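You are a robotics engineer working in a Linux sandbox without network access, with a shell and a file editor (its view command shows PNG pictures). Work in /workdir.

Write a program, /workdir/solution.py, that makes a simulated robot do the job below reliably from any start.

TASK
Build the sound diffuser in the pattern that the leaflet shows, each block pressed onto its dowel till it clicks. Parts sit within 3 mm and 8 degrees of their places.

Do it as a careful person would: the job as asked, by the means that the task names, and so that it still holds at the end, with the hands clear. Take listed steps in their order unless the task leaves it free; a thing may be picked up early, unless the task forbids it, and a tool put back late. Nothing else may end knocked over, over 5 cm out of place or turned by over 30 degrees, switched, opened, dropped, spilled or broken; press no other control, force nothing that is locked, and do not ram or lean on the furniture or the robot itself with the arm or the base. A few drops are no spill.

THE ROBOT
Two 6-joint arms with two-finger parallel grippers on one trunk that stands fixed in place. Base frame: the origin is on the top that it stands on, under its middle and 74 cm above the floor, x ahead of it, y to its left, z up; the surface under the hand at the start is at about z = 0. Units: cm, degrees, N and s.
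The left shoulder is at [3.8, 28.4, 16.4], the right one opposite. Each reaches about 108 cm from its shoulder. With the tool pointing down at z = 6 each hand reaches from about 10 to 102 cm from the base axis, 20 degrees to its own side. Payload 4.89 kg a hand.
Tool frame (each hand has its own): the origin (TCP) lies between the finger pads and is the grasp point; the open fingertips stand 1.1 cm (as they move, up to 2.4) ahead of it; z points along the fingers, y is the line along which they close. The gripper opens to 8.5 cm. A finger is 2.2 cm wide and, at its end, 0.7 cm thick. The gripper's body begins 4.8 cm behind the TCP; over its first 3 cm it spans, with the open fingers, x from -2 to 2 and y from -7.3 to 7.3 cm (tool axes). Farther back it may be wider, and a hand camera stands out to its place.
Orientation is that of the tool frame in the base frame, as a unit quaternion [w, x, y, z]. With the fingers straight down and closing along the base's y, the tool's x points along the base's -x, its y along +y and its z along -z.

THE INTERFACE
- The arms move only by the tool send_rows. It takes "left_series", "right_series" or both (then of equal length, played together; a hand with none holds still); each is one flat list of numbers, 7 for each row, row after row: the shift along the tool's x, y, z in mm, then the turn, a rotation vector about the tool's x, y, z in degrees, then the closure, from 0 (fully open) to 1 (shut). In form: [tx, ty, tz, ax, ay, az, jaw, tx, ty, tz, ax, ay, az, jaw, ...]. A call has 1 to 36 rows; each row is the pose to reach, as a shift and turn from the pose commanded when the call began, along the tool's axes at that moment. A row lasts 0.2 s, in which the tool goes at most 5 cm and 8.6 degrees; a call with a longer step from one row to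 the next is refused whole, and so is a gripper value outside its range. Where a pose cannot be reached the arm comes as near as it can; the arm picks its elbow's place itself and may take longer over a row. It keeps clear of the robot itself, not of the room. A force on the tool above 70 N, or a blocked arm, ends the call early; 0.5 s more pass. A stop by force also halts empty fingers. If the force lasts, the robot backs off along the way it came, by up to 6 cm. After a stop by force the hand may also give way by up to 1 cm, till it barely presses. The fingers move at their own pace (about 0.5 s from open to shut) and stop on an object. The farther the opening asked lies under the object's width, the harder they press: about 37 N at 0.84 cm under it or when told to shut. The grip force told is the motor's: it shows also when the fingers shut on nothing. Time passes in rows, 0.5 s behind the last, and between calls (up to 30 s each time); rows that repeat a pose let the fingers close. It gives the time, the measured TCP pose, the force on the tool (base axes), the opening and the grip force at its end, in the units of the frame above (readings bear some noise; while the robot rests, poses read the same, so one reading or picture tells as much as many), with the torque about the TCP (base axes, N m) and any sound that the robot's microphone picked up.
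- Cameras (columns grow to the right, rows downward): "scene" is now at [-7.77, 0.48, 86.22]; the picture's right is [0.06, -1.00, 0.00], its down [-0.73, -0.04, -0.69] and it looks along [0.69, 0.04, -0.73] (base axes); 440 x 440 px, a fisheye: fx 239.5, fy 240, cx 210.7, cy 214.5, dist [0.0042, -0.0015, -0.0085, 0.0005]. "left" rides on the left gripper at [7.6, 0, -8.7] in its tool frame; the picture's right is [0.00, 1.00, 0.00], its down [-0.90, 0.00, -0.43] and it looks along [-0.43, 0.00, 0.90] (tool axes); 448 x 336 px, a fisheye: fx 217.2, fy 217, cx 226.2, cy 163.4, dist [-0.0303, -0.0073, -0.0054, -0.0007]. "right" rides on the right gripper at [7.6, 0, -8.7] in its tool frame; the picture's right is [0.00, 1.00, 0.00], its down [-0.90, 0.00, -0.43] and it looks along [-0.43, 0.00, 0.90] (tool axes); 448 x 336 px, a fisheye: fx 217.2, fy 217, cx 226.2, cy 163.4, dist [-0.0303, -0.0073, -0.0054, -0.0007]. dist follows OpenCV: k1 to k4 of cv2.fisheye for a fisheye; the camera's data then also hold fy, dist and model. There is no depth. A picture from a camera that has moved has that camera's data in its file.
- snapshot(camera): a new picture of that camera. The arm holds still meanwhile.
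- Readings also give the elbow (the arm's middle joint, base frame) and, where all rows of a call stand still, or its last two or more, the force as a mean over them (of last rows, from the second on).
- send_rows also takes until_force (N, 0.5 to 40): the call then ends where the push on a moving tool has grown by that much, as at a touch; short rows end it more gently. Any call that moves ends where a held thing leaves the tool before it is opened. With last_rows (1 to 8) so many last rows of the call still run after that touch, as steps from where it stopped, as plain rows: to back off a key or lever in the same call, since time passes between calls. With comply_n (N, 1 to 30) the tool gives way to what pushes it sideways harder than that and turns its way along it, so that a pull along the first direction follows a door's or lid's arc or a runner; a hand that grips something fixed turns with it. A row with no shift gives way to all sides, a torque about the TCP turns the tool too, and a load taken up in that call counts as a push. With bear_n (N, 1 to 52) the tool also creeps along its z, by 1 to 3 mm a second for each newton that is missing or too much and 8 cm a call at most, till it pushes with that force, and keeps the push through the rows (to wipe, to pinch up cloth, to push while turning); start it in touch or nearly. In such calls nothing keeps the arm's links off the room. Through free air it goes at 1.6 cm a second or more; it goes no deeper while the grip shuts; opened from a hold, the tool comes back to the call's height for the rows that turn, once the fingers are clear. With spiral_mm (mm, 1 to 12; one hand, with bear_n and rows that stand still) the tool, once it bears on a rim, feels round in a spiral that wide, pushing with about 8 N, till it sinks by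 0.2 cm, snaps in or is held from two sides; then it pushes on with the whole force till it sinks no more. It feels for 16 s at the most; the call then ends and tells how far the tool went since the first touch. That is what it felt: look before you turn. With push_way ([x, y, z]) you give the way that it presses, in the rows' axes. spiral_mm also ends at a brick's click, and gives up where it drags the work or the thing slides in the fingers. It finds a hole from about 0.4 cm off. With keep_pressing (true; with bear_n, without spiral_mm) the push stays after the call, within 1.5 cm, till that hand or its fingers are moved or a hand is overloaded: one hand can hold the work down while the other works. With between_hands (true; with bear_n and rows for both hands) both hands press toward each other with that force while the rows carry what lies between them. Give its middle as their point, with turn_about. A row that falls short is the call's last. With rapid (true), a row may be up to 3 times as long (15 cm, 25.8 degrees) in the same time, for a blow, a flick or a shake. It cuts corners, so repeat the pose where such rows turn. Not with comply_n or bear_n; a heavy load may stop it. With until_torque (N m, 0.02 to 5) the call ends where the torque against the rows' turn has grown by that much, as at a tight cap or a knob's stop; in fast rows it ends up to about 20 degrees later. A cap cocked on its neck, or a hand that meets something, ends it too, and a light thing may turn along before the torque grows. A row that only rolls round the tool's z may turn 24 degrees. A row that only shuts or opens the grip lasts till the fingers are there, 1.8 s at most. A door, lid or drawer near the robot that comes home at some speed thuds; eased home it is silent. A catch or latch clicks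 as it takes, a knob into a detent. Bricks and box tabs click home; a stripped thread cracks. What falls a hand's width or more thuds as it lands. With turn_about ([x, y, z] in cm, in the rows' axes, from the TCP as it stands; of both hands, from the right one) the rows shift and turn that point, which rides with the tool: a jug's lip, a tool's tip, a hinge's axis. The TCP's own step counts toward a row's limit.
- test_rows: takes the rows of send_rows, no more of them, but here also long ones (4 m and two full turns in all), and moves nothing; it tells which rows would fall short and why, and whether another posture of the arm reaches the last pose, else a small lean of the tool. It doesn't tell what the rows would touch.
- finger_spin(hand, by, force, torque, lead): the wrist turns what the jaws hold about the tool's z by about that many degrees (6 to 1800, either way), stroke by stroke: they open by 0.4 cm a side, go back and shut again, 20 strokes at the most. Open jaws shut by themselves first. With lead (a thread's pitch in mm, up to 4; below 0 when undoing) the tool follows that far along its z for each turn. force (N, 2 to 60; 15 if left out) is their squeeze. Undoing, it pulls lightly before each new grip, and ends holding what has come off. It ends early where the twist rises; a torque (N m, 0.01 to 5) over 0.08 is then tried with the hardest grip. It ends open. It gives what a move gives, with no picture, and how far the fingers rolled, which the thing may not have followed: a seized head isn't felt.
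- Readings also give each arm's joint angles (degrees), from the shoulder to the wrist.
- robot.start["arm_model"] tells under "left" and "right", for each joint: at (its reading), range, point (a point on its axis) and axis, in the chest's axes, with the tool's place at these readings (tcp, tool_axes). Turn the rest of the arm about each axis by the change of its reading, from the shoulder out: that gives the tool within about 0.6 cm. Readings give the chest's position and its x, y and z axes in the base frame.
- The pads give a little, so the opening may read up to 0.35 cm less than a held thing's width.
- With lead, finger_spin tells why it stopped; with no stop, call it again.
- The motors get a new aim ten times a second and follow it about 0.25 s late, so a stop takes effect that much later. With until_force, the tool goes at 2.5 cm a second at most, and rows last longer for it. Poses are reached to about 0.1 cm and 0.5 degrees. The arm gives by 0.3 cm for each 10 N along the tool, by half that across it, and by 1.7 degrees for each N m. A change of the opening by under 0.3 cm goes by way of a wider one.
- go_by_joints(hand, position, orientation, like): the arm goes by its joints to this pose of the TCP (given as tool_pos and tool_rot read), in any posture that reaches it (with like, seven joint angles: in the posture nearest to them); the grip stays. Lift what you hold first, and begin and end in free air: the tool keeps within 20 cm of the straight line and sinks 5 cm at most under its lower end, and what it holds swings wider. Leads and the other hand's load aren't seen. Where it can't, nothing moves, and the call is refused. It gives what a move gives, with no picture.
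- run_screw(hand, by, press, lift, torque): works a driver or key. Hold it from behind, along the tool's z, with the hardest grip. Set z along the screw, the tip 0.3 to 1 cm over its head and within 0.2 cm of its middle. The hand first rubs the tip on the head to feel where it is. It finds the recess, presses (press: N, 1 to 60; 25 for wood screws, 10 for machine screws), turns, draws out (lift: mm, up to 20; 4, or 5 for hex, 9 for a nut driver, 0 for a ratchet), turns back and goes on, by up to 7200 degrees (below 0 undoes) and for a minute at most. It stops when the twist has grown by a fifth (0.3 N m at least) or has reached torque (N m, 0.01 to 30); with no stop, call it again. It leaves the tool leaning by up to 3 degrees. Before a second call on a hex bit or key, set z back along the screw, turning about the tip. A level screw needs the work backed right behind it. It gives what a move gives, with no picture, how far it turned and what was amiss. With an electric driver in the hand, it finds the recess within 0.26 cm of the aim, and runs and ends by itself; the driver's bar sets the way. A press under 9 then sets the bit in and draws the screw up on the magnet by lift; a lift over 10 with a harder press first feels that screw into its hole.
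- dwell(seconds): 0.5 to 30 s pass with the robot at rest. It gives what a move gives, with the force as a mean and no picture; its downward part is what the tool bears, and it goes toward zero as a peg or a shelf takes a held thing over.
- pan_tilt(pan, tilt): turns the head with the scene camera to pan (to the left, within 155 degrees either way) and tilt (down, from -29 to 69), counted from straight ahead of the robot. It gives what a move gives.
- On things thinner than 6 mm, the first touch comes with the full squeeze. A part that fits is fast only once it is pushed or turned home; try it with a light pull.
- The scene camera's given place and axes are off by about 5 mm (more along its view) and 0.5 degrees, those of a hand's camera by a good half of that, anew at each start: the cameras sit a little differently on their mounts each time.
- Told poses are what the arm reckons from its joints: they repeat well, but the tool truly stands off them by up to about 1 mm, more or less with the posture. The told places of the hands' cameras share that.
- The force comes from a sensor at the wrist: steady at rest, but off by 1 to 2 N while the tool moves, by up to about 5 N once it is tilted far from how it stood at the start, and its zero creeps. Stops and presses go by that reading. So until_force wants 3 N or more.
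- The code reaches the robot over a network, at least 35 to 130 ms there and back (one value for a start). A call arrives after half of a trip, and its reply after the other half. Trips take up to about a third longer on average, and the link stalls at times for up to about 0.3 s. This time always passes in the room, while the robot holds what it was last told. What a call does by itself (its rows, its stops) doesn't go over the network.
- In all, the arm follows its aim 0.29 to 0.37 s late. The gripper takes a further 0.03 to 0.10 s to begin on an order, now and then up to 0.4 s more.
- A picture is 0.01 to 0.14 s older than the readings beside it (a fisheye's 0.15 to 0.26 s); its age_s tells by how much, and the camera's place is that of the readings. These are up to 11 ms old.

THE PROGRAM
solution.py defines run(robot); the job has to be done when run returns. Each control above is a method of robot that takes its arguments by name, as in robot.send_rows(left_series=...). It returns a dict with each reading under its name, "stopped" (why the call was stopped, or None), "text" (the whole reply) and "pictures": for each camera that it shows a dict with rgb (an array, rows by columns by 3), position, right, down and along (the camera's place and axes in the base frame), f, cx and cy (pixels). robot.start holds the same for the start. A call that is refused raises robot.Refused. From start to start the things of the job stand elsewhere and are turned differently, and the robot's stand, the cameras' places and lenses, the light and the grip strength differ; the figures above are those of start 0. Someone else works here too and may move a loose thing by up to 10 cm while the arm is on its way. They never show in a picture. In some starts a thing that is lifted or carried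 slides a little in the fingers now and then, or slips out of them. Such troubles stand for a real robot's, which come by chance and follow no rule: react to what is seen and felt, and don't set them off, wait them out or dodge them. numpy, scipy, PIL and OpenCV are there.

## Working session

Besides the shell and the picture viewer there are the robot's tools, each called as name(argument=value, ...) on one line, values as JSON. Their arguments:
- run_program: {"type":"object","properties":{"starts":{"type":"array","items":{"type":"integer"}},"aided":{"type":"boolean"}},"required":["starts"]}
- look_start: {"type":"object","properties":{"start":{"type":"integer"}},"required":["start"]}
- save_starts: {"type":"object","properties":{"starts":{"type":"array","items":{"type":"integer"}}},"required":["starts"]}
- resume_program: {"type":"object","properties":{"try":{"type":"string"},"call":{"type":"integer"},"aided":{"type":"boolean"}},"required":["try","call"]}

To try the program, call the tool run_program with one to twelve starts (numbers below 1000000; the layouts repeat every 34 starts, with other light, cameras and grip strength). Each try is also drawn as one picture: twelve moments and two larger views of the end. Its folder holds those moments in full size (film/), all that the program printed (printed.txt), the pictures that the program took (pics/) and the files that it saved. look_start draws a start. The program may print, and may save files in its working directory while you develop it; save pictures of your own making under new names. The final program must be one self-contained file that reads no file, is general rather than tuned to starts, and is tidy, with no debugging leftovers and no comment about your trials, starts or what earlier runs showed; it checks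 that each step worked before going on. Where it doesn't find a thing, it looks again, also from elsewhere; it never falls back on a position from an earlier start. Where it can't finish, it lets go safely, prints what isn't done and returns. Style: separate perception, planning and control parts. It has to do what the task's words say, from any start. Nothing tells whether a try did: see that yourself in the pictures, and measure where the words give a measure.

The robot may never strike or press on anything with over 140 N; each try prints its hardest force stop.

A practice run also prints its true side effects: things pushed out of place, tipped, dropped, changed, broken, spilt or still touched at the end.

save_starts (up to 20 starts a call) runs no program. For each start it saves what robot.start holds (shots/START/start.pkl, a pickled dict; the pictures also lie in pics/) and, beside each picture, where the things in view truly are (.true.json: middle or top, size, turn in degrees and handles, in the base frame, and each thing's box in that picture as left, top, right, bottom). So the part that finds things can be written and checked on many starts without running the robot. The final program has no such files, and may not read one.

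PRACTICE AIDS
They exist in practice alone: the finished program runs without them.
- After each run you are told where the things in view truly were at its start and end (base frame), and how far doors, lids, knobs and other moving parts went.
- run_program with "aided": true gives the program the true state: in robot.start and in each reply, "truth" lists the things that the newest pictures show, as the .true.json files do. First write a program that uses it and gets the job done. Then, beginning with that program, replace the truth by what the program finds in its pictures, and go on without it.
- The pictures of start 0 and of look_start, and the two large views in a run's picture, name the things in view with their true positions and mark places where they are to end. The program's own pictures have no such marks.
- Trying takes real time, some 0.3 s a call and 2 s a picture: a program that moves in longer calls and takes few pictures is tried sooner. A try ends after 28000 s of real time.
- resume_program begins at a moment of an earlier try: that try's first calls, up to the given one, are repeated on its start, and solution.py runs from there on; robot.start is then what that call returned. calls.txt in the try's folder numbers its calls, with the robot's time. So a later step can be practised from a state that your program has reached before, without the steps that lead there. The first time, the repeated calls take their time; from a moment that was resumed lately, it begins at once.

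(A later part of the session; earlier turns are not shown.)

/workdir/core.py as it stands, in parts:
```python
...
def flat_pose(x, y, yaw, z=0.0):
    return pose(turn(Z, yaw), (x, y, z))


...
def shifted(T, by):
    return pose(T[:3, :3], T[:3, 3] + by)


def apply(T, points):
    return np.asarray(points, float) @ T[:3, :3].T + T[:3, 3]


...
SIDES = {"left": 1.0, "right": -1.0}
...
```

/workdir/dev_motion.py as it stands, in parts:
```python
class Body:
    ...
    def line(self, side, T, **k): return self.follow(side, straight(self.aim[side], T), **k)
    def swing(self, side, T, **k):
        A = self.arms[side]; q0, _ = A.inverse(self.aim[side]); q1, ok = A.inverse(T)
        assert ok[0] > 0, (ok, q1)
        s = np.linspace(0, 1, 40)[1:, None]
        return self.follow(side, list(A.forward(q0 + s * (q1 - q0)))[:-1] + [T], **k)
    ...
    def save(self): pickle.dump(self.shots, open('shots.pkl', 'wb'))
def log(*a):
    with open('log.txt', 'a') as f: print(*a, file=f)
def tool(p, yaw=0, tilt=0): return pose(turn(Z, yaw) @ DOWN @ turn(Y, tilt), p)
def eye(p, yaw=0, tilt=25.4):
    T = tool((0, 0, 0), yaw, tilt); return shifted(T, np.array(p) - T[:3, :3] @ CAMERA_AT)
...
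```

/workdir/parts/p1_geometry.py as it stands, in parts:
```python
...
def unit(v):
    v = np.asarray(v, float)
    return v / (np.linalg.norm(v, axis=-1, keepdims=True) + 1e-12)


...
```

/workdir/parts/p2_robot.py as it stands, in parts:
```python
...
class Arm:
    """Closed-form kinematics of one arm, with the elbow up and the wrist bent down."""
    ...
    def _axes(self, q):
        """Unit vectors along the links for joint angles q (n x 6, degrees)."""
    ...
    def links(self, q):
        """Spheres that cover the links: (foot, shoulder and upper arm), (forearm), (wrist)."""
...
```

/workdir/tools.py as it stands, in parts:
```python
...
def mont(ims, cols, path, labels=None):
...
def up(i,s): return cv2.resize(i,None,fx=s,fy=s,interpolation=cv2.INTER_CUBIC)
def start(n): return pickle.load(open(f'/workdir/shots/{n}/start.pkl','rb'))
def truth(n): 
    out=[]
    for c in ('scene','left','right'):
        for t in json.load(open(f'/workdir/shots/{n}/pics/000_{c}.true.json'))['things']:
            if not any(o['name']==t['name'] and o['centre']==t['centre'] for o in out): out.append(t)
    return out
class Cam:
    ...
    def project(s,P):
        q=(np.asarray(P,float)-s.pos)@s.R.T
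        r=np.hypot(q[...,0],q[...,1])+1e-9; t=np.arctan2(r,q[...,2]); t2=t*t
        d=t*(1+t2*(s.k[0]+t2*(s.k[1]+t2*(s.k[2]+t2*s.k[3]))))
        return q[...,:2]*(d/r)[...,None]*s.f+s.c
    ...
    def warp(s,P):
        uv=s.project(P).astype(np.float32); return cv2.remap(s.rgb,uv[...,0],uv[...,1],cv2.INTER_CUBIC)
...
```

```bash
cd /workdir
cat > exp2.py <<'EOF'
SURVEY=[(56,54,10),(40,54,10),(25,54,22),(25,31,22),(40,31,8),(56,31,12),(48,9,5),(25,10,18)]
def run(robot):
    b=Body(robot); truth=list(robot.start.get('truth',[]))
    for side,s in SIDES.items():
        T=b.aim[side]; 
        if T[2,3]<33: b.line(side,shifted(T,[0,0,33-T[2,3]]))
        b.swing(side,eye((56,54*s,42),0,10))
    b.reading=robot.pan_tilt(pan=0,tilt=62)
    def snap(c,tag):
        r=robot.snapshot(camera=c); truth.extend(r.get('truth',[]))
        b.shots.append(dict(cam=c,pic=r['pictures'][c],tag=tag,reading={k: v for k, v in b.reading.items() if k not in ('pictures', 'arm_model','truth')}))
    snap('scene','scene')
    fr=[t for t in truth if 'frame' in t['name']][0]
    F=flat_pose(*fr['centre'][:2],fr['yaw'])@flat_pose(0,-1.55,0)
    for side,s in SIDES.items():
        for x,y,t in SURVEY:
            b.swing(side,eye((x,y*s,42),0,t)); snap(side,'survey')
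        for yaw,z in ((0,27),(-80*s,27),(80*s,27),(-150*s,33)):
            b.swing(side,eye((F[0,3],F[1,3],z),yaw,15)); snap(side,'frame')
        lf=[t for t in truth if 'leaflet' in t['name']]
        if lf and s>0:
            L=flat_pose(*lf[0]['centre'][:2],lf[0]['yaw']+90)
            b.swing(side,eye((F[0,3],F[1,3],36),0,0))
            b.swing(side,eye(apply(L,(-24,-13,27)),0,-12)); snap(side,'leaflet')
            b.line(side,shifted(b.aim[side],[-5,0,14]))
        else: b.line(side,shifted(b.aim[side],[0,0,10]))
        b.swing(side,eye((50,54*s,42),0,10))
    T=[]
    for t in truth:
        if not any(o['name']==t['name'] and o.get('centre')==t.get('centre') for o in T): T.append(t)
    b.save(); pickle.dump(T,open('truth.pkl','wb'))
EOF
cat core.py dev_motion.py exp2.py > solution.py
```

```text
(no output)
```

run_program(starts=[1,2,7,10,11,16,20,24,25,28], aided=true)

```text
start 1: the program ran to its end; ended at 109 s after 69 calls; force stops 0; side effects: none; picture: runs/008_start1/film.png
truly, at the start (base frame, cm): diffuser frame middle [23.7, -7.4, 1.6], turned 41.0 degrees; diffuser block middle [32.6, 26.9, 2.6], turned 60.0 degrees; diffuser block middle [37.8, -35.2, 2.6], turned 1.0 degrees; diffuser block middle [26.9, 38.3, 2.1], turned -3.0 degrees; diffuser block middle [40.1, 27.2, 5.1], turned 56.0 degrees; diffuser block middle [26.6, 19.7, 5.1], turned -175.0 degrees; diffuser block middle [29.5, -27.0, 3.9], turned 31.0 degrees; diffuser block middle [45.4, 2.5, 2.3], turned 3.0 degrees; diffuser block middle [42.6, -27.2, 6.4], turned 131.0 degrees; diffuser block middle [19.5, 14.0, 6.4], turned -95.0 degrees; diffuser block middle [44.6, -39.7, 6.4], turned 125.0 degrees; diffuser leaflet middle [62.5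, -10.6, 13.3], turned -91.0 degrees; block board middle [33.5, 22.5, 0.6], turned -90.0 degrees; block board middle [32.9, -38.8, 0.6], turned -92.0 degrees
truly, at the end (base frame, cm): diffuser frame middle [23.7, -7.4, 1.6], turned 41.0 degrees; diffuser block middle [32.6, 26.9, 2.6], turned 60.0 degrees; diffuser block middle [37.8, -35.2, 2.6], turned 1.0 degrees; diffuser block middle [26.9, 38.3, 2.1], turned -3.0 degrees; diffuser block middle [17.1, -47.3, 3.9], turned 153.0 degrees; diffuser block middle [40.1, 27.2, 5.1], turned 56.0 degrees; diffuser block middle [12.1, -30.4, 2.3], turned 59.0 degrees; diffuser block middle [26.6, 19.7, 5.1], turned -175.0 degrees; diffuser block middle [29.5, -27.0, 3.9], turned 31.0 degrees; diffuser block middle [45.4, 2.5, 2.3], turned 3.0 degrees; diffuser block middle [42.6, -27.2, 6.4], turned 131.0 degrees; diffuser block middle [19.5, 14.0, 6.4], turned -95.0 degrees; diffuser block middle [44.6, -39.7, 6.4], turned 125.0 degrees; block board middle [32.9, -38.8, 0.6], turned -92.0 degrees; film viewer take-up reel middle [26.2, -82.9, 26.0], turned to 0.0 degrees (shut 0.0, open 360.0); return box leaflet middle [36.9, 85.0, 13.3], turned -90.0 degrees
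truly, parts that move: film viewer take-up reel turns from 0 (shut) to 360 (open) degrees: 0 at the start, 0 to 0 on the way, 0 at the end

start 2: the program ran to its end; ended at 111 s after 69 calls; force stops 0; side effects: none; picture: runs/008_start2/film.png
truly, at the start (base frame, cm): diffuser frame middle [34.1, -6.8, 1.6], turned 0.0 degrees; diffuser block middle [47.6, 26.1, 2.6], turned -78.0 degrees; diffuser block middle [53.3, -44.5, 1.5], turned 17.0 degrees; diffuser block middle [41.9, 10.9, 2.6], turned -50.0 degrees; diffuser block middle [14.7, -56.4, 2.3], turned 48.0 degrees; diffuser block middle [32.0, 23.6, 5.1], turned 178.0 degrees; diffuser block middle [27.4, -26.1, 5.1], turned 5.0 degrees; diffuser block middle [28.1, 3.5, 3.5], turned 179.0 degrees; diffuser block middle [31.3, -49.5, 3.9], turned -90.0 degrees; diffuser block middle [16.8, 6.4, 3.3], turned -14.0 degrees; diffuser block middle [20.2, -37.1, 6.4], turned -175.0 degrees; diffuser block middle [42.5, 36.0, 6.4], turned -6.0 degrees; diffuser block middle [44.8, -51.9, 6.4], turned -121.0 degrees; diffuser leaflet middle [61.4, -9.9, 13.3], turned -88.0 degrees; block board middle [33.5, -38.5, 0.6], turned -90.0 degrees; block board middle [33.5, 22.5, 0.6], turned -90.0 degrees
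truly, at the end (base frame, cm): diffuser frame middle [34.1, -6.8, 1.6], turned 0.0 degrees; diffuser block middle [47.6, 26.1, 2.6], turned -78.0 degrees; diffuser block middle [53.3, -44.5, 1.5], turned 17.0 degrees; diffuser block middle [41.9, 10.9, 2.6], turned -50.0 degrees; diffuser block middle [14.7, -56.4, 2.3], turned 48.0 degrees; diffuser block middle [32.0, 23.6, 5.1], turned 178.0 degrees; diffuser block middle [27.4, -26.1, 5.1], turned 5.0 degrees; diffuser block middle [28.1, 3.5, 3.5], turned 179.0 degrees; diffuser block middle [31.3, -49.5, 3.9], turned -90.0 degrees; diffuser block middle [16.8, 6.4, 3.3], turned -14.0 degrees; diffuser block middle [20.9, -44.6, 3.4], turned -175.0 degrees; diffuser block middle [42.5, 36.0, 6.4], turned -6.0 degrees; diffuser block middle [44.8, -51.9, 6.4], turned -121.0 degrees; block board middle [33.5, -38.5, 0.6], turned -90.0 degrees; film viewer take-up reel middle [26.2, -82.9, 26.0], turned to 0.0 degrees (shut 0.0, open 360.0); return box leaflet middle [36.9, 85.0, 13.3], turned -90.0 degrees
truly, parts that move: film viewer take-up reel turns from 0 (shut) to 360 (open) degrees: 0 at the start, 0 to 0 on the way, 0 at the end

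start 7: the program ran to its end; ended at 103 s after 68 calls; force stops 0; side effects: none; picture: runs/008_start7/film.png
truly, at the start (base frame, cm): diffuser frame middle [39.2, -3.8, 1.6], turned -89.0 degrees; diffuser block middle [31.6, 20.4, 2.6], turned -12.0 degrees; diffuser block middle [24.4, -38.6, 2.6], turned -176.0 degrees; diffuser block middle [45.1, 11.3, 2.0], turned -96.0 degrees; diffuser block middle [50.3, -46.7, 3.9], turned 115.0 degrees; diffuser block middle [23.5, 9.7, 2.8], turned 152.0 degrees; diffuser block middle [60.1, -27.4, 2.3], turned -72.0 degrees; diffuser block middle [35.7, 31.4, 5.1], turned 122.0 degrees; diffuser block middle [35.3, -45.2, 3.9], turned 51.0 degrees; diffuser block middle [45.9, 30.7, 3.9], turned 84.0 degrees; diffuser block middle [31.8, -16.2, 4.5], turned -89.0 degrees; diffuser block middle [54.6, 49.7, 2.3], turned -32.0 degrees; diffuser block middle [44.3, -27.5, 6.4], turned 157.0 degrees; diffuser leaflet middle [65.7, 2.0, 13.3], turned -92.0 degrees; block board middle [38.3, 27.6, 0.6], turned -91.0 degrees; block board middle [38.5, -33.5, 0.6], turned -90.0 degrees
truly, at the end (base frame, cm): diffuser frame middle [39.2, -3.8, 1.6], turned -89.0 degrees; diffuser block middle [31.6, 20.4, 2.6], turned -12.0 degrees; diffuser block middle [24.4, -38.6, 2.6], turned -176.0 degrees; diffuser block middle [45.1, 11.3, 2.0], turned -96.0 degrees; diffuser block middle [50.3, -46.7, 3.9], turned 115.0 degrees; diffuser block middle [23.5, 9.7, 2.8], turned 152.0 degrees; diffuser block middle [60.1, -27.4, 2.3], turned -72.0 degrees; diffuser block middle [35.7, 31.4, 5.1], turned 122.0 degrees; diffuser block middle [35.3, -45.2, 3.9], turned 51.0 degrees; diffuser block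 middle [45.9, 30.7, 3.9], turned 84.0 degrees; diffuser block middle [31.8, -16.2, 4.5], turned -89.0 degrees; diffuser block middle [54.6, 49.7, 2.3], turned -32.0 degrees; diffuser block middle [44.3, -27.5, 6.4], turned 157.0 degrees; film viewer take-up reel middle [31.2, -77.9, 26.0], turned to 0.0 degrees (shut 0.0, open 360.0); film viewer plug middle [19.7, -68.5, 21.5], turned 90.0 degrees; duster middle [61.8, -89.2, 12.1], its own corners [[74.0, -75.5, 12.1], [49.1, -76.8, 12.1], [50.1, -102.0, 12.1], [75.0, -100.7, 12.1]], 100% lying open
truly, parts that move: film viewer take-up reel turns from 0 (shut) to 360 (open) degrees: 0 at the start, 0 to 0 on the way, 0 at the end

start 10: the program ran to its end; ended at 103 s after 69 calls; force stops 0; side effects: none; picture: runs/008_start10/film.png
truly, at the start (base frame, cm): diffuser frame middle [41.3, 7.0, 1.6], turned -78.0 degrees; diffuser block middle [27.8, 32.4, 2.6], turned 116.0 degrees; diffuser block middle [32.2, -37.0, 2.4], turned -138.0 degrees; diffuser block middle [21.5, 17.9, 1.5], turned -101.0 degrees; diffuser block middle [37.5, -15.2, 3.9], turned -53.0 degrees; diffuser block middle [55.5, 32.0, 4.1], turned -104.0 degrees; diffuser block middle [28.3, -20.5, 5.1], turned 108.0 degrees; diffuser block middle [45.5, 25.1, 5.1], turned 80.0 degrees; diffuser block middle [28.2, -11.5, 3.9], turned 39.0 degrees; diffuser block middle [37.2, 39.8, 3.9], turned 180.0 degrees; diffuser block middle [36.7, -22.9, 6.4], turned 179.0 degrees; diffuser block middle [37.5, 26.2, 6.4], turned 50.0 degrees; diffuser block middle [51.5, -31.1, 6.4], turned -110.0 degrees; diffuser leaflet middle [67.8, 16.6, 13.3], turned -90.0 degrees; block board middle [35.9, 39.0, 0.6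], turned -98.0 degrees; block board middle [36.9, -22.1, 0.6], turned -90.0 degrees
truly, at the end (base frame, cm): diffuser frame middle [41.3, 7.0, 1.6], turned -78.0 degrees; diffuser block middle [27.8, 32.4, 2.6], turned 116.0 degrees; diffuser block middle [32.2, -37.0, 2.4], turned -138.0 degrees; diffuser block middle [21.5, 17.9, 1.5], turned -101.0 degrees; diffuser block middle [37.5, -15.2, 3.9], turned -53.0 degrees; diffuser block middle [55.5, 32.0, 4.1], turned -104.0 degrees; diffuser block middle [28.3, -20.5, 5.1], turned 108.0 degrees; diffuser block middle [45.5, 25.1, 5.1], turned 80.0 degrees; diffuser block middle [28.2, -11.5, 3.9], turned 39.0 degrees; diffuser block middle [37.2, 39.8, 3.9], turned 180.0 degrees; diffuser block middle [36.7, -22.9, 6.4], turned 179.0 degrees; diffuser block middle [37.5, 26.2, 6.4], turned 50.0 degrees; diffuser block middle [51.5, -31.1, 6.4], turned -110.0 degrees; film viewer take-up reel middle [31.2, -67.9, 26.0], turned to 0.0 degrees (shut 0.0, open 360.0); duster middle [61.8, -79.2, 12.1], its own corners [[74.0, -65.5, 12.1], [49.1, -66.8, 12.1], [50.1, -92.0, 12.1], [75.0, -90.7, 12.1]], 100% lying open; film viewer plug middle [19.7, -58.5, 21.5], turned 90.0 degrees
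truly, parts that move: film viewer take-up reel turns from 0 (shut) to 360 (open) degrees: 0 at the start, 0 to 0 on the way, 0 at the end

start 11: the program ran to its end; ended at 113 s after 69 calls; force stops 0; side effects: none; picture: runs/008_start11/film.png
truly, at the start (base frame, cm): diffuser frame middle [37.8, 7.7, 1.6], turned -26.0 degrees; diffuser block middle [32.9, 51.9, 2.6], turned -48.0 degrees; diffuser block middle [18.5, -30.4, 1.5], turned -64.0 degrees; diffuser block middle [54.6, 34.1, 2.1], turned -9.0 degrees; diffuser block middle [36.9, -17.6, 3.9], turned -5.0 degrees; diffuser block middle [18.9, 37.4, 4.5], turned -172.0 degrees; diffuser block middle [45.8, -27.4, 5.1], turned 92.0 degrees; diffuser block middle [18.3, 46.3, 4.0], turned 139.0 degrees; diffuser block middle [37.1, -24.8, 3.9], turned -136.0 degrees; diffuser block middle [28.1, 42.7, 3.9], turned 23.0 degrees; diffuser block middle [20.7, -10.9, 5.3], turned 90.0 degrees; diffuser block middle [37.4, 41.3, 6.4], turned 129.0 degrees; diffuser block middle [49.4, -14.4, 6.4], turned -67.0 degrees; block board middle [37.6, 41.1, 0.6], turned -93.0 degrees; block board middle [38.5, -23.5, 0.6], turned -90.0 degrees; diffuser leaflet middle [66.5, 7.3, 13.3], turned -93.0 degrees
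truly, at the end (base frame, cm): diffuser frame middle [37.8, 7.7, 1.6], turned -26.0 degrees; diffuser block middle [18.5, -30.4, 1.5], turned -64.0 degrees; diffuser block middle [54.6, 34.1, 2.1], turned -9.0 degrees; diffuser block middle [36.9, -17.6, 3.9], turned -5.0 degrees; diffuser block middle [45.8, -27.4, 5.1], turned 92.0 degrees; diffuser block middle [37.1, -24.8, 3.9], turned -136.0 degrees; diffuser block middle [20.7, -10.9, 5.3], turned 90.0 degrees; diffuser block middle [37.4, 41.3, 6.4], turned 129.0 degrees; diffuser block middle [49.4, -14.4, 6.4], turned -67.0 degrees; film viewer take-up reel middle [31.2, -67.9, 26.0], turned to 0.0 degrees (shut 0.0, open 360.0); duster middle [61.9, -79.1, 12.1], its own corners [[74.0, -65.5, 12.1], [49.1, -66.8, 12.1], [50.2, -92.0, 12.1], [75.1, -90.7, 12.1]], 100% lying open; film viewer plug middle [19.7, -58.5, 21.5], turned 90.0 degrees; block board middle [37.6, 41.1, 0.6], turned -93.0 degrees; film viewer lamp switch middle [39.0, -86.5, 18.9], turned to -0.0 degrees (shut 0.0, open 40.0); film viewer middle [32.0, -83.0, 22.0], turned 90.0 degrees; film viewer cord middle [21.4, -65.2, 13.4]
truly, parts that move: film viewer take-up reel turns from 0 (shut) to 360 (open) degrees: 0 at the start, 0 to 0 on the way, 0 at the end; film viewer lamp switch turns from 0 (shut) to 40 (open) degrees: -0 at the start, -0 to -0 on the way, -0 at the end

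start 16: the program ran to its end; ended at 110 s after 69 calls; force stops 0; side effects: none; picture: runs/008_start16/film.png
truly, at the start (base frame, cm): diffuser frame middle [37.6, -6.6, 1.6], turned -91.0 degrees; diffuser block middle [27.6, 17.3, 2.6], turned -166.0 degrees; diffuser block middle [33.7, -29.6, 2.6], turned 95.0 degrees; diffuser block middle [19.3, 18.2, 1.5], turned 115.0 degrees; diffuser block middle [36.6, -43.2, 3.9], turned -56.0 degrees; diffuser block middle [44.2, 23.1, 5.1], turned -34.0 degrees; diffuser block middle [22.1, -17.0, 4.0], turned -20.0 degrees; diffuser block middle [46.3, 42.6, 2.3], turned -80.0 degrees; diffuser block middle [50.5, -49.3, 3.9], turned -151.0 degrees; diffuser block middle [20.3, 27.1, 3.3], turned 70.0 degrees; diffuser block middle [33.2, -19.6, 4.0], turned -91.0 degrees; diffuser block middle [34.3, 9.4, 6.4], turned -180.0 degrees; diffuser block middle [63.3, -31.2, 2.3], turned 13.0 degrees; diffuser leaflet middle [65.2, -6.4, 13.3], turned -89.0 degrees; block board middle [38.5, 22.5, 0.6], turned -90.0 degrees; block board middle [38.5, -38.5, 0.6], turned -90.0 degrees
truly, at the end (base frame, cm): diffuser frame middle [37.6, -6.6, 1.6], turned -91.0 degrees; diffuser block middle [27.6, 17.3, 2.6], turned -166.0 degrees; diffuser block middle [33.7, -29.6, 2.6], turned 95.0 degrees; diffuser block middle [19.3, 18.2, 1.5], turned 115.0 degrees; diffuser block middle [36.6, -43.2, 3.9], turned -56.0 degrees; diffuser block middle [44.2, 23.1, 5.1], turned -34.0 degrees; diffuser block middle [22.1, -17.0, 4.0], turned -20.0 degrees; diffuser block middle [46.3, 42.6, 2.3], turned -80.0 degrees; diffuser block middle [50.5, -49.3, 3.9], turned -151.0 degrees; diffuser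 block middle [20.3, 27.1, 3.3], turned 70.0 degrees; diffuser block middle [33.2, -19.6, 4.0], turned -91.0 degrees; diffuser block middle [34.3, 9.4, 6.4], turned -180.0 degrees; diffuser block middle [63.3, -31.2, 2.3], turned 13.0 degrees; film viewer take-up reel middle [31.2, -82.9, 26.0], turned to 0.0 degrees (shut 0.0, open 360.0); patch lead middle [70.5, 70.7, 0.3]; block board middle [38.5, -38.5, 0.6], turned -90.0 degrees
truly, parts that move: film viewer take-up reel turns from 0 (shut) to 360 (open) degrees: 0 at the start, 0 to 0 on the way, 0 at the end

start 20: the program ran to its end; ended at 109 s after 68 calls; force stops 0; side effects: dif block is still touched; picture: runs/008_start20/film.png
truly, at the start (base frame, cm): diffuser frame middle [34.8, -15.9, 1.6], turned -85.0 degrees; diffuser block middle [25.8, 28.4, 2.6], turned -100.0 degrees; diffuser block middle [17.7, -8.4, 1.5], turned -161.0 degrees; diffuser block middle [40.1, 20.4, 2.6], turned -50.0 degrees; diffuser block middle [53.2, -50.3, 2.8], turned 127.0 degrees; diffuser block middle [25.2, 1.2, 4.6], turned 141.0 degrees; diffuser block middle [15.2, -31.1, 4.0], turned -84.0 degrees; diffuser block middle [36.5, 34.6, 4.5], turned -154.0 degrees; diffuser block middle [27.8, -59.9, 3.3], turned -174.0 degrees; diffuser block middle [36.4, 2.4, 3.6], turned -25.0 degrees; diffuser block middle [36.5, -38.6, 6.4], turned 74.0 degrees; diffuser block middle [9.8, 8.3, 2.3], turned 54.0 degrees; diffuser block middle [40.8, -64.5, 2.3], turned -164.0 degrees; diffuser leaflet middle [61.5, -7.5, 13.3], turned -91.0 degrees; block board middle [33.5, 17.5, 0.6], turned -90.0 degrees; block board middle [33.5, -43.5, 0.6], turned -90.0 degrees
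truly, at the end (base frame, cm): diffuser frame middle [34.8, -15.9, 1.6], turned -85.0 degrees; diffuser block middle [25.8, 28.4, 2.6], turned -100.0 degrees; diffuser block middle [17.7, -8.4, 1.5], turned -161.0 degrees; diffuser block middle [40.1, 20.4, 2.6], turned -50.0 degrees; diffuser block middle [53.2, -50.3, 2.8], turned 127.0 degrees; diffuser block middle [25.2, 1.2, 4.6], turned 141.0 degrees; diffuser block middle [15.9, -32.0, 4.0], turned -90.0 degrees; diffuser block middle [36.5, 34.6, 4.5], turned -154.0 degrees; diffuser block middle [27.9, -59.9, 3.3], turned -175.0 degrees; diffuser block middle [36.4, 2.4, 3.6], turned -25.0 degrees; diffuser block middle [36.6, -38.6, 6.4], turned 74.0 degrees; diffuser block middle [9.8, 8.3, 2.3], turned 54.0 degrees; diffuser block middle [40.8, -64.5, 2.3], turned -164.0 degrees; patch lead middle [65.5, 65.7, 0.3]; block board middle [33.6, -43.5, 0.6], turned -90.0 degrees; return box leaflet middle [36.9, 80.0, 13.3], turned -90.0 degrees

start 24: the program ran to its end; ended at 105 s after 68 calls; force stops 0; side effects: none; picture: runs/008_start24/film.png
truly, at the start (base frame, cm): diffuser frame middle [40.5, 3.7, 1.6], turned 103.0 degrees; diffuser block middle [30.8, 52.7, 2.3], turned 29.0 degrees; diffuser block middle [22.8, 6.3, 1.5], turned -180.0 degrees; diffuser block middle [38.7, 24.7, 2.6], turned -168.0 degrees; diffuser block middle [22.8, -18.0, 3.9], turned 96.0 degrees; diffuser block middle [19.0, 42.7, 4.0], turned 7.0 degrees; diffuser block middle [36.3, -14.2, 5.1], turned 18.0 degrees; diffuser block middle [44.0, 57.5, 2.3], turned -107.0 degrees; diffuser block middle [35.8, -25.9, 3.9], turned -118.0 degrees; diffuser block middle [51.9, 46.9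, 3.9], turned 133.0 degrees; diffuser block middle [21.5, -1.3, 5.3], turned 139.0 degrees; diffuser block middle [28.6, 43.6, 6.4], turned 126.0 degrees; diffuser leaflet middle [66.0, 2.9, 13.3], turned -91.0 degrees; block board middle [34.6, -26.8, 0.6], turned -85.0 degrees; block board middle [38.5, 37.5, 0.6], turned -90.0 degrees
truly, at the end (base frame, cm): diffuser frame middle [40.5, 3.7, 1.6], turned 103.0 degrees; diffuser block middle [22.8, 6.3, 1.5], turned -180.0 degrees; diffuser block middle [38.7, 24.7, 2.6], turned -168.0 degrees; diffuser block middle [22.9, -18.1, 3.9], turned 96.0 degrees; diffuser block middle [36.3, -14.2, 5.1], turned 19.0 degrees; diffuser block middle [44.0, 57.5, 2.3], turned -107.0 degrees; diffuser block middle [35.9, -25.9, 3.9], turned -118.0 degrees; diffuser block middle [51.9, 46.9, 3.9], turned 133.0 degrees; diffuser block middle [21.5, -1.3, 5.3], turned 139.0 degrees; diffuser block middle [18.4, -43.7, 2.3], turned -82.0 degrees; film viewer take-up reel middle [31.2, -67.9, 26.0], turned to 0.0 degrees (shut 0.0, open 360.0); duster middle [61.9, -79.1, 12.1], its own corners [[74.0, -65.5, 12.1], [49.1, -66.8, 12.1], [50.2, -92.0, 12.1], [75.1, -90.7, 12.1]], 100% lying open; film viewer plug middle [19.7, -58.5, 21.5], turned 90.0 degrees; film viewer lamp switch middle [39.0, -86.5, 18.9], turned to -0.0 degrees (shut 0.0, open 40.0); block board middle [38.5, 37.5, 0.6], turned -90.0 degrees; film viewer middle [32.0, -83.0, 22.0], turned 90.0 degrees
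truly, parts that move: film viewer take-up reel turns from 0 (shut) to 360 (open) degrees: 0 at the start, 0 to 0 on the way, 0 at the end; film viewer lamp switch turns from 0 (shut) to 40 (open) degrees: -0 at the start, -0 to -0 on the way, -0 at the end; film viewer feed reel turns from 0 (shut) to 360 (open) degrees: 0 at the start, 0 to 0 on the way, 0 at the end

start 25: the program ran to its end; ended at 106 s after 69 calls; force stops 0; side effects: none; picture: runs/008_start25/film.png
truly, at the start (base frame, cm): diffuser frame middle [34.2, 1.6, 1.6], turned 169.0 degrees; diffuser block middle [55.3, 28.4, 2.2], turned -57.0 degrees; diffuser block middle [19.3, -36.0, 1.5], turned 2.0 degrees; diffuser block middle [26.2, 18.3, 2.6], turned 34.0 degrees; diffuser block middle [57.0, -44.2, 3.3], turned -145.0 degrees; diffuser block middle [41.2, 26.7, 5.1], turned -115.0 degrees; diffuser block middle [50.5, -13.1, 2.3], turned -117.0 degrees; diffuser block middle [56.3, 41.1, 4.5], turned 46.0 degrees; diffuser block middle [43.4, -27.6, 3.9], turned -44.0 degrees; diffuser block middle [19.4, 29.5, 3.3], turned -130.0 degrees; diffuser block middle [20.1, -17.5, 5.3], turned -139.0 degrees; diffuser block middle [46.2, 52.4, 2.3], turned -25.0 degrees; diffuser block middle [14.1, -26.5, 2.3], turned -33.0 degrees; diffuser leaflet middle [66.5, -12.3, 13.3], turned -87.0 degrees; block board middle [37.7, 30.0, 0.6], turned -89.0 degrees; block board middle [38.5, -33.5, 0.6], turned -90.0 degrees
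truly, at the end (base frame, cm): diffuser frame middle [34.2, 1.6, 1.6], turned 169.0 degrees; diffuser block middle [55.3, 28.4, 2.2], turned -57.0 degrees; diffuser block middle [19.3, -36.0, 1.5], turned 2.0 degrees; diffuser block middle [26.2, 18.3, 2.6], turned 34.0 degrees; diffuser block middle [57.0, -44.2, 3.3], turned -145.0 degrees; diffuser block middle [41.2, 26.7, 5.1], turned -115.0 degrees; diffuser block middle [50.5, -13.1, 2.3], turned -117.0 degrees; diffuser block middle [56.3, 41.1, 4.5], turned 46.0 degrees; diffuser block middle [43.4, -27.6, 3.9], turned -44.0 degrees; diffuser block middle [19.4, 29.5, 3.3], turned -130.0 degrees; diffuser block middle [20.1, -17.5, 5.3], turned -139.0 degrees; diffuser block middle [46.2, 52.4, 2.3], turned -25.0 degrees; diffuser block middle [14.1, -26.5, 2.3], turned -33.0 degrees; film viewer take-up reel middle [31.2, -77.9, 26.0], turned to 0.0 degrees (shut 0.0, open 360.0); film viewer plug middle [19.7, -68.5, 21.5], turned 90.0 degrees; duster middle [61.8, -89.2, 12.1], its own corners [[74.0, -75.5, 12.1], [49.1, -76.8, 12.1], [50.1, -102.0, 12.1], [75.0, -100.7, 12.1]], 100% lying open
truly, parts that move: film viewer take-up reel turns from 0 (shut) to 360 (open) degrees: 0 at the start, 0 to 0 on the way, 0 at the end

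start 28: the program ran to its end; ended at 112 s after 69 calls; force stops 0; side effects: none; picture: runs/008_start28/film.png
truly, at the start (base frame, cm): diffuser frame middle [17.1, -0.2, 1.6], turned 0.0 degrees; diffuser block middle [43.5, 16.2, 2.1], turned -42.0 degrees; diffuser block middle [48.0, -5.7, 1.5], turned -88.0 degrees; diffuser block middle [39.8, 0.3, 1.5], turned -170.0 degrees; diffuser block middle [38.2, -9.3, 2.8], turned -102.0 degrees; diffuser block middle [59.2, 38.1, 2.3], turned 54.0 degrees; diffuser block middle [53.5, -40.3, 5.1], turned -115.0 degrees; diffuser block middle [19.2, 27.2, 4.4], turned 140.0 degrees; diffuser block middle [40.4, -20.1, 3.9], turned 105.0 degrees; diffuser block middle [25.5, 45.4, 3.9], turned -94.0 degrees; diffuser block middle [22.4, -28.9, 6.4], turned -56.0 degrees; diffuser block middle [46.5, 31.9, 6.4], turned 29.0 degrees; diffuser block middle [38.3, -37.0, 6.4], turned -162.0 degrees; diffuser leaflet middle [66.0, -6.9, 13.3], turned -87.0 degrees; block board middle [38.5, 32.5, 0.6], turned -90.0 degrees; block board middle [37.7, -28.5, 0.6], turned -87.0 degrees
truly, at the end (base frame, cm): diffuser frame middle [17.1, -0.2, 1.6], turned 0.0 degrees; diffuser block middle [43.5, 16.2, 2.1], turned -42.0 degrees; diffuser block middle [48.0, -5.7, 1.5], turned -88.0 degrees; diffuser block middle [39.8, 0.3, 1.5], turned -170.0 degrees; diffuser block middle [38.2, -9.3, 2.8], turned -102.0 degrees; diffuser block middle [59.2, 38.1, 2.3], turned 54.0 degrees; diffuser block middle [53.5, -40.3, 5.1], turned -115.0 degrees; diffuser block middle [19.2, 27.2, 4.4], turned 140.0 degrees; diffuser block middle [40.4, -20.1, 3.9], turned 105.0 degrees; diffuser block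 middle [23.7, -29.8, 6.4], turned -43.0 degrees; diffuser block middle [46.5, 31.9, 6.4], turned 29.0 degrees; diffuser block middle [38.3, -37.0, 6.4], turned -162.0 degrees; film viewer take-up reel middle [31.2, -72.9, 26.0], turned to 0.0 degrees (shut 0.0, open 360.0); duster middle [61.8, -84.2, 12.1], its own corners [[74.0, -70.5, 12.1], [49.1, -71.8, 12.1], [50.1, -97.0, 12.1], [75.0, -95.7, 12.1]], 100% lying open; film viewer plug middle [19.7, -63.5, 21.5], turned 90.0 degrees; block board middle [38.5, 32.5, 0.6], turned -90.0 degrees
truly, parts that move: film viewer take-up reel turns from 0 (shut) to 360 (open) degrees: 0 at the start, 0 to 0 on the way, 0 at the end
```

```bash
cd /workdir
python3 -c "
from tools import *; import core
ims=[]
for n,ks in ((20,(0,13,15,16,20)),(2,(0,16,20)),(24,(20,))):
    S=pickle.load(open(f'runs/008_start{n}/shots.pkl','rb'))
    for k in ks:
        s=S[k]; ims.append(up(s['pic']['rgb'][-336:] if k else s['pic']['rgb'][60:396],1.35))
mont(ims,3,'v/a.png')
"
```

```text
(no output)
```

View /workdir/v/a.png

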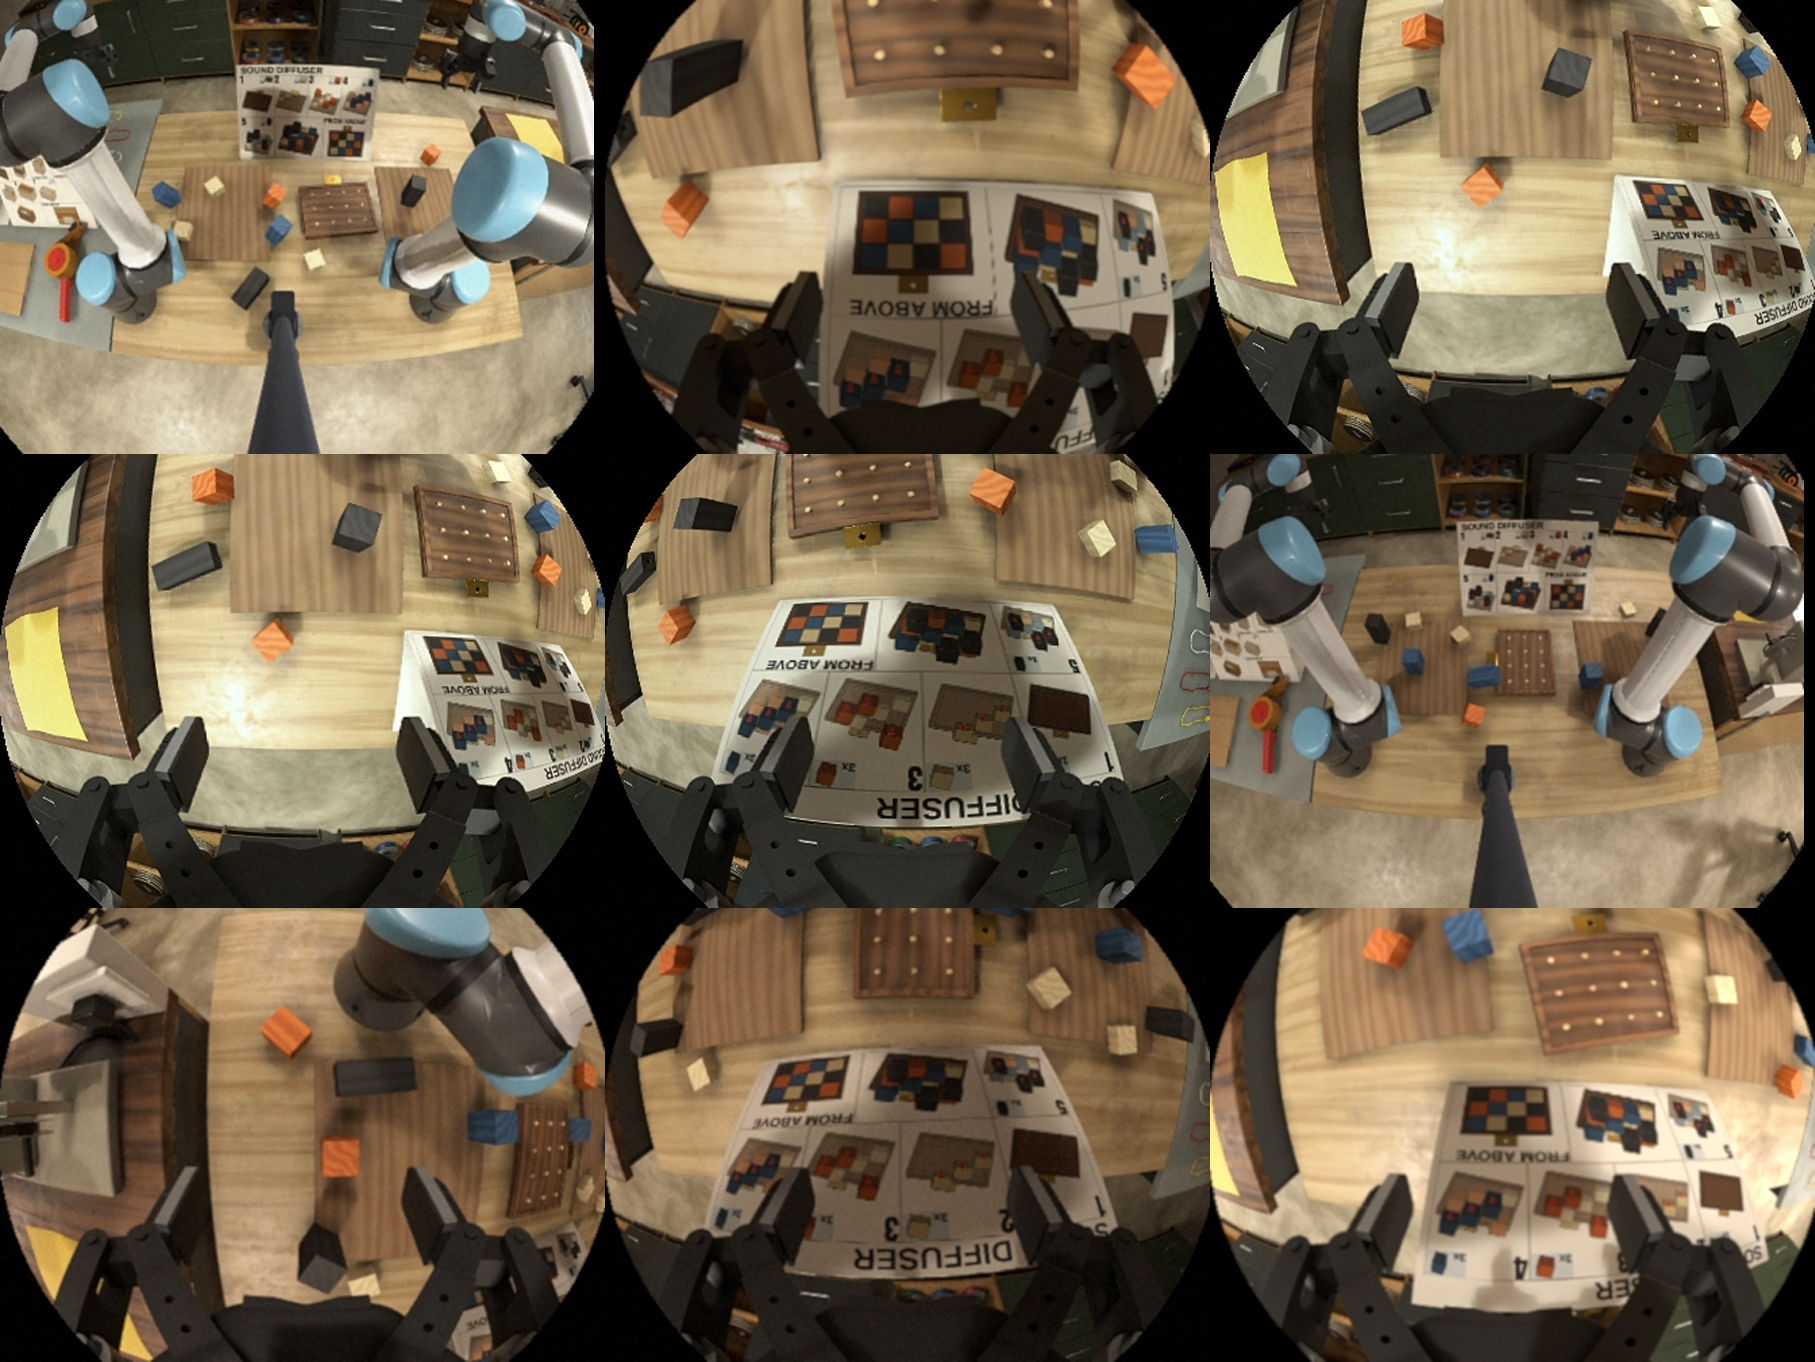

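```bash
cd /workdir; python3 -c "
from tools import *; import core
S=pickle.load(open(f'runs/008_start2/shots.pkl','rb'))
st=start(2); ims=[]
def gridim(im,step):
    im=np.clip(255*(im/255.)**.7,0,255).astype(np.uint8)
    for k in range(0,im.shape[0],step): im[k,::5]=(0,255,0)
    for k in range(0,im.shape[1],step): im[::5,k]=(0,255,0)
    return im
s=S[16]; A=core.Arm('right',st); q=np.delete(s['reading']['right_joint angles'],2)[None]; inw=A._axes(q)[0][0]; out=np.cross(core.Z,inw)*A.sign
U,V=np.meshgrid(np.arange(-15,35,.1),np.arange(-20,20,.1))
c=Cam(s['pic']); print(c.pos,(c.pos-A.base)@inw,(c.pos-A.base)@out)
# plane through shoulder axis, facing the camera
d=c.pos-A.base; d-=inw*(d@inw); w=core.unit(np.cross(d,inw))
ims.append(gridim(c.warp(A.base+U[...,None]*inw+V[...,None]*w),50))
S5=pickle.load(open(f'runs/005_start0/shots.pkl','rb')); s=S5[0]; c=Cam(s['pic'])
q=np.delete(s['reading']['right_joint angles'],2)[None]; inw=A._axes(q)[0][0]
d=c.pos-A.base; w=core.unit(np.cross(d,core.Z)); 
U,V=np.meshgrid(np.arange(-25,25,.1),np.arange(20,-20,-.1))
ims.append(gridim(c.warp(A.base+U[...,None]*w+V[...,None]*core.Z),50))
c=Cam(S5[3]['pic']); w=core.unit(np.cross(c.pos,core.Z)); 
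ims.append(gridim(c.warp(U[...,None]*w+(V[...,None]+20)*core.Z),50))
s=S[0]; c=Cam(s['pic']); im=up(c.rgb,3)
for side in ('left','right'):
    A=core.Arm(side,st); q=np.delete(s['reading'][side+'_joint angles'],2)[None]
    for sp in np.concatenate(A.links(q),1)[0]:
        uv=c.project(sp[:3])*3+1; cv2.circle(im,tuple(uv.astype(int)),int(3*240*np.arcsin(sp[3]/np.linalg.norm(sp[:3]-c.pos))),(255,0,0),1)
mont(ims,3,'v/a.png'); mont([im[:750]],1,'v/b.png')
"
```

```text
[ 24.93 -53.93  41.89] 4.485341669499196 21.884693511855588
```

View /workdir/v/a.png

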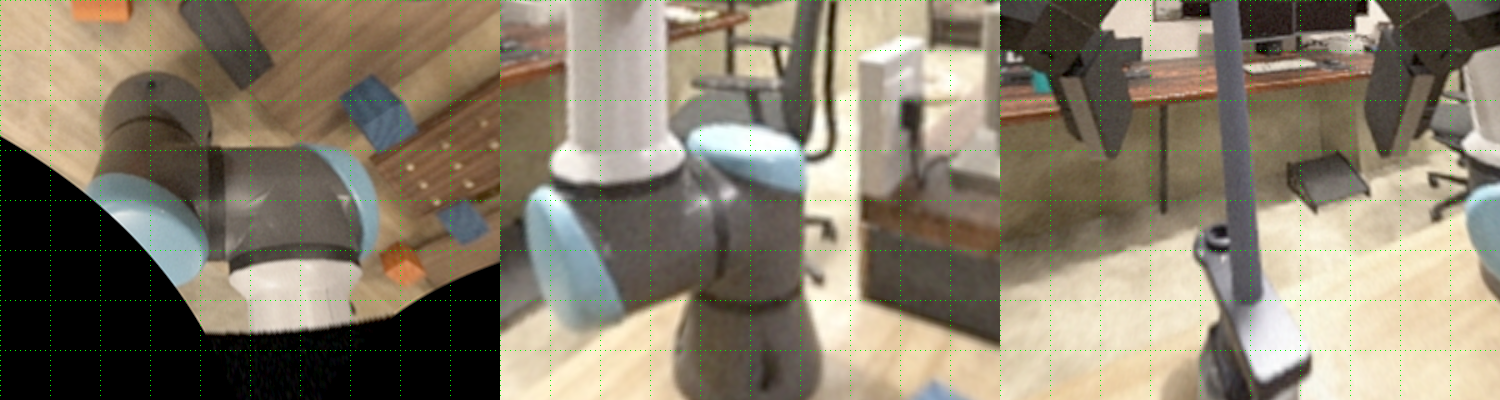

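View /workdir/v/b.png

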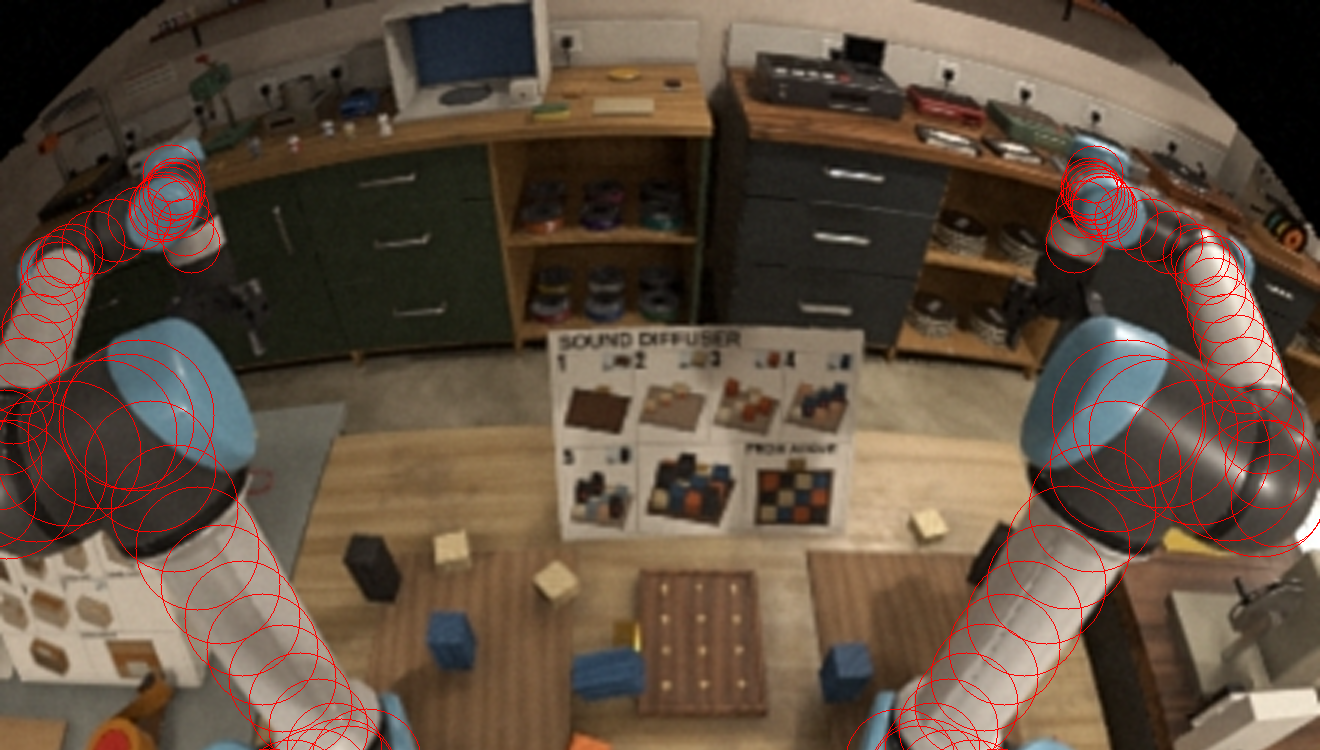

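```bash
cd /workdir
cat > an1.py <<'EOF'
from tools import *; import core, glob
runs=[1,2,7,10,11,16,20,24,25,28]
ims=[]
for n in runs:
    S=pickle.load(open(f'runs/008_start{n}/shots.pkl','rb')); T=pickle.load(open(f'runs/008_start{n}/truth.pkl','rb'))
    B=[t for t in T if t['name']=='diffuser block']
    if len(B)>12: print(n,[(t['size'][2],t['centre'],t['tilt']) for t in B[12:]])
    if n not in (2,7,11,25): continue
    Xg,Yg=np.meshgrid(np.arange(75,-5,-.25),np.arange(75,-75,-.25),indexing='ij')
    P=np.stack([Xg,Yg,0*Xg+3.5],-1); st=[]
    for s in S:
        if s['tag']!='survey': continue
        c=Cam(s['pic']); uv=c.project(P); w=c.warp(P).astype(float)
        ok=(uv[...,1]>2)&(uv[...,1]<195)&(np.hypot(uv[...,0]-226,uv[...,1]-163)<190)
        w[~ok]=np.nan; st.append(w)
    m=np.nan_to_num(np.nanmedian(st,0)); ims.append(m.astype(np.uint8))
    L=np.log(m+3); f=np.stack([128+500*(L[...,1]-L[...,0]+.22),128+300*(L[...,2]-L[...,1]+.4),128+300*((L[...,1]-L[...,0]+.22)*2-(L[...,2]-L[...,1]+.4))],-1)
    ims.append(np.clip(f[...,0],0,255).astype(np.uint8));ims.append(np.clip(f[...,2],0,255).astype(np.uint8))
mont(ims,3,'v/a.png')
EOF
python3 an1.py 2>&1 | grep -v Warn
```

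```text
  m=np.nan_to_num(np.nanmedian(st,0)); ims.append(m.astype(np.uint8))
2 [(10.5, [20.4, -37.4, 6.6], 5), (10.5, [20.9, -44.6, 3.4], 90)]
20 [(8.0, [15.1, -31.1, 4.0], 1), (8.0, [14.9, -31.1, 4.2], 4), (8.0, [15.4, -31.1, 4.0], 0)]
24 [(5.5, [35.9, -25.9, 3.9], 0), (10.5, [17.7, -36.2, 5.3], 0), (10.5, [17.7, -36.3, 5.3], 0), (10.5, [18.5, -37.4, 5.8], 15), (10.5, [18.4, -43.7, 2.3], 90)]
28 [(10.5, [23.2, -29.3, 6.4], 1), (10.5, [24.9, -30.9, 6.7], 16), (10.5, [23.7, -29.8, 6.4], 0)]
```

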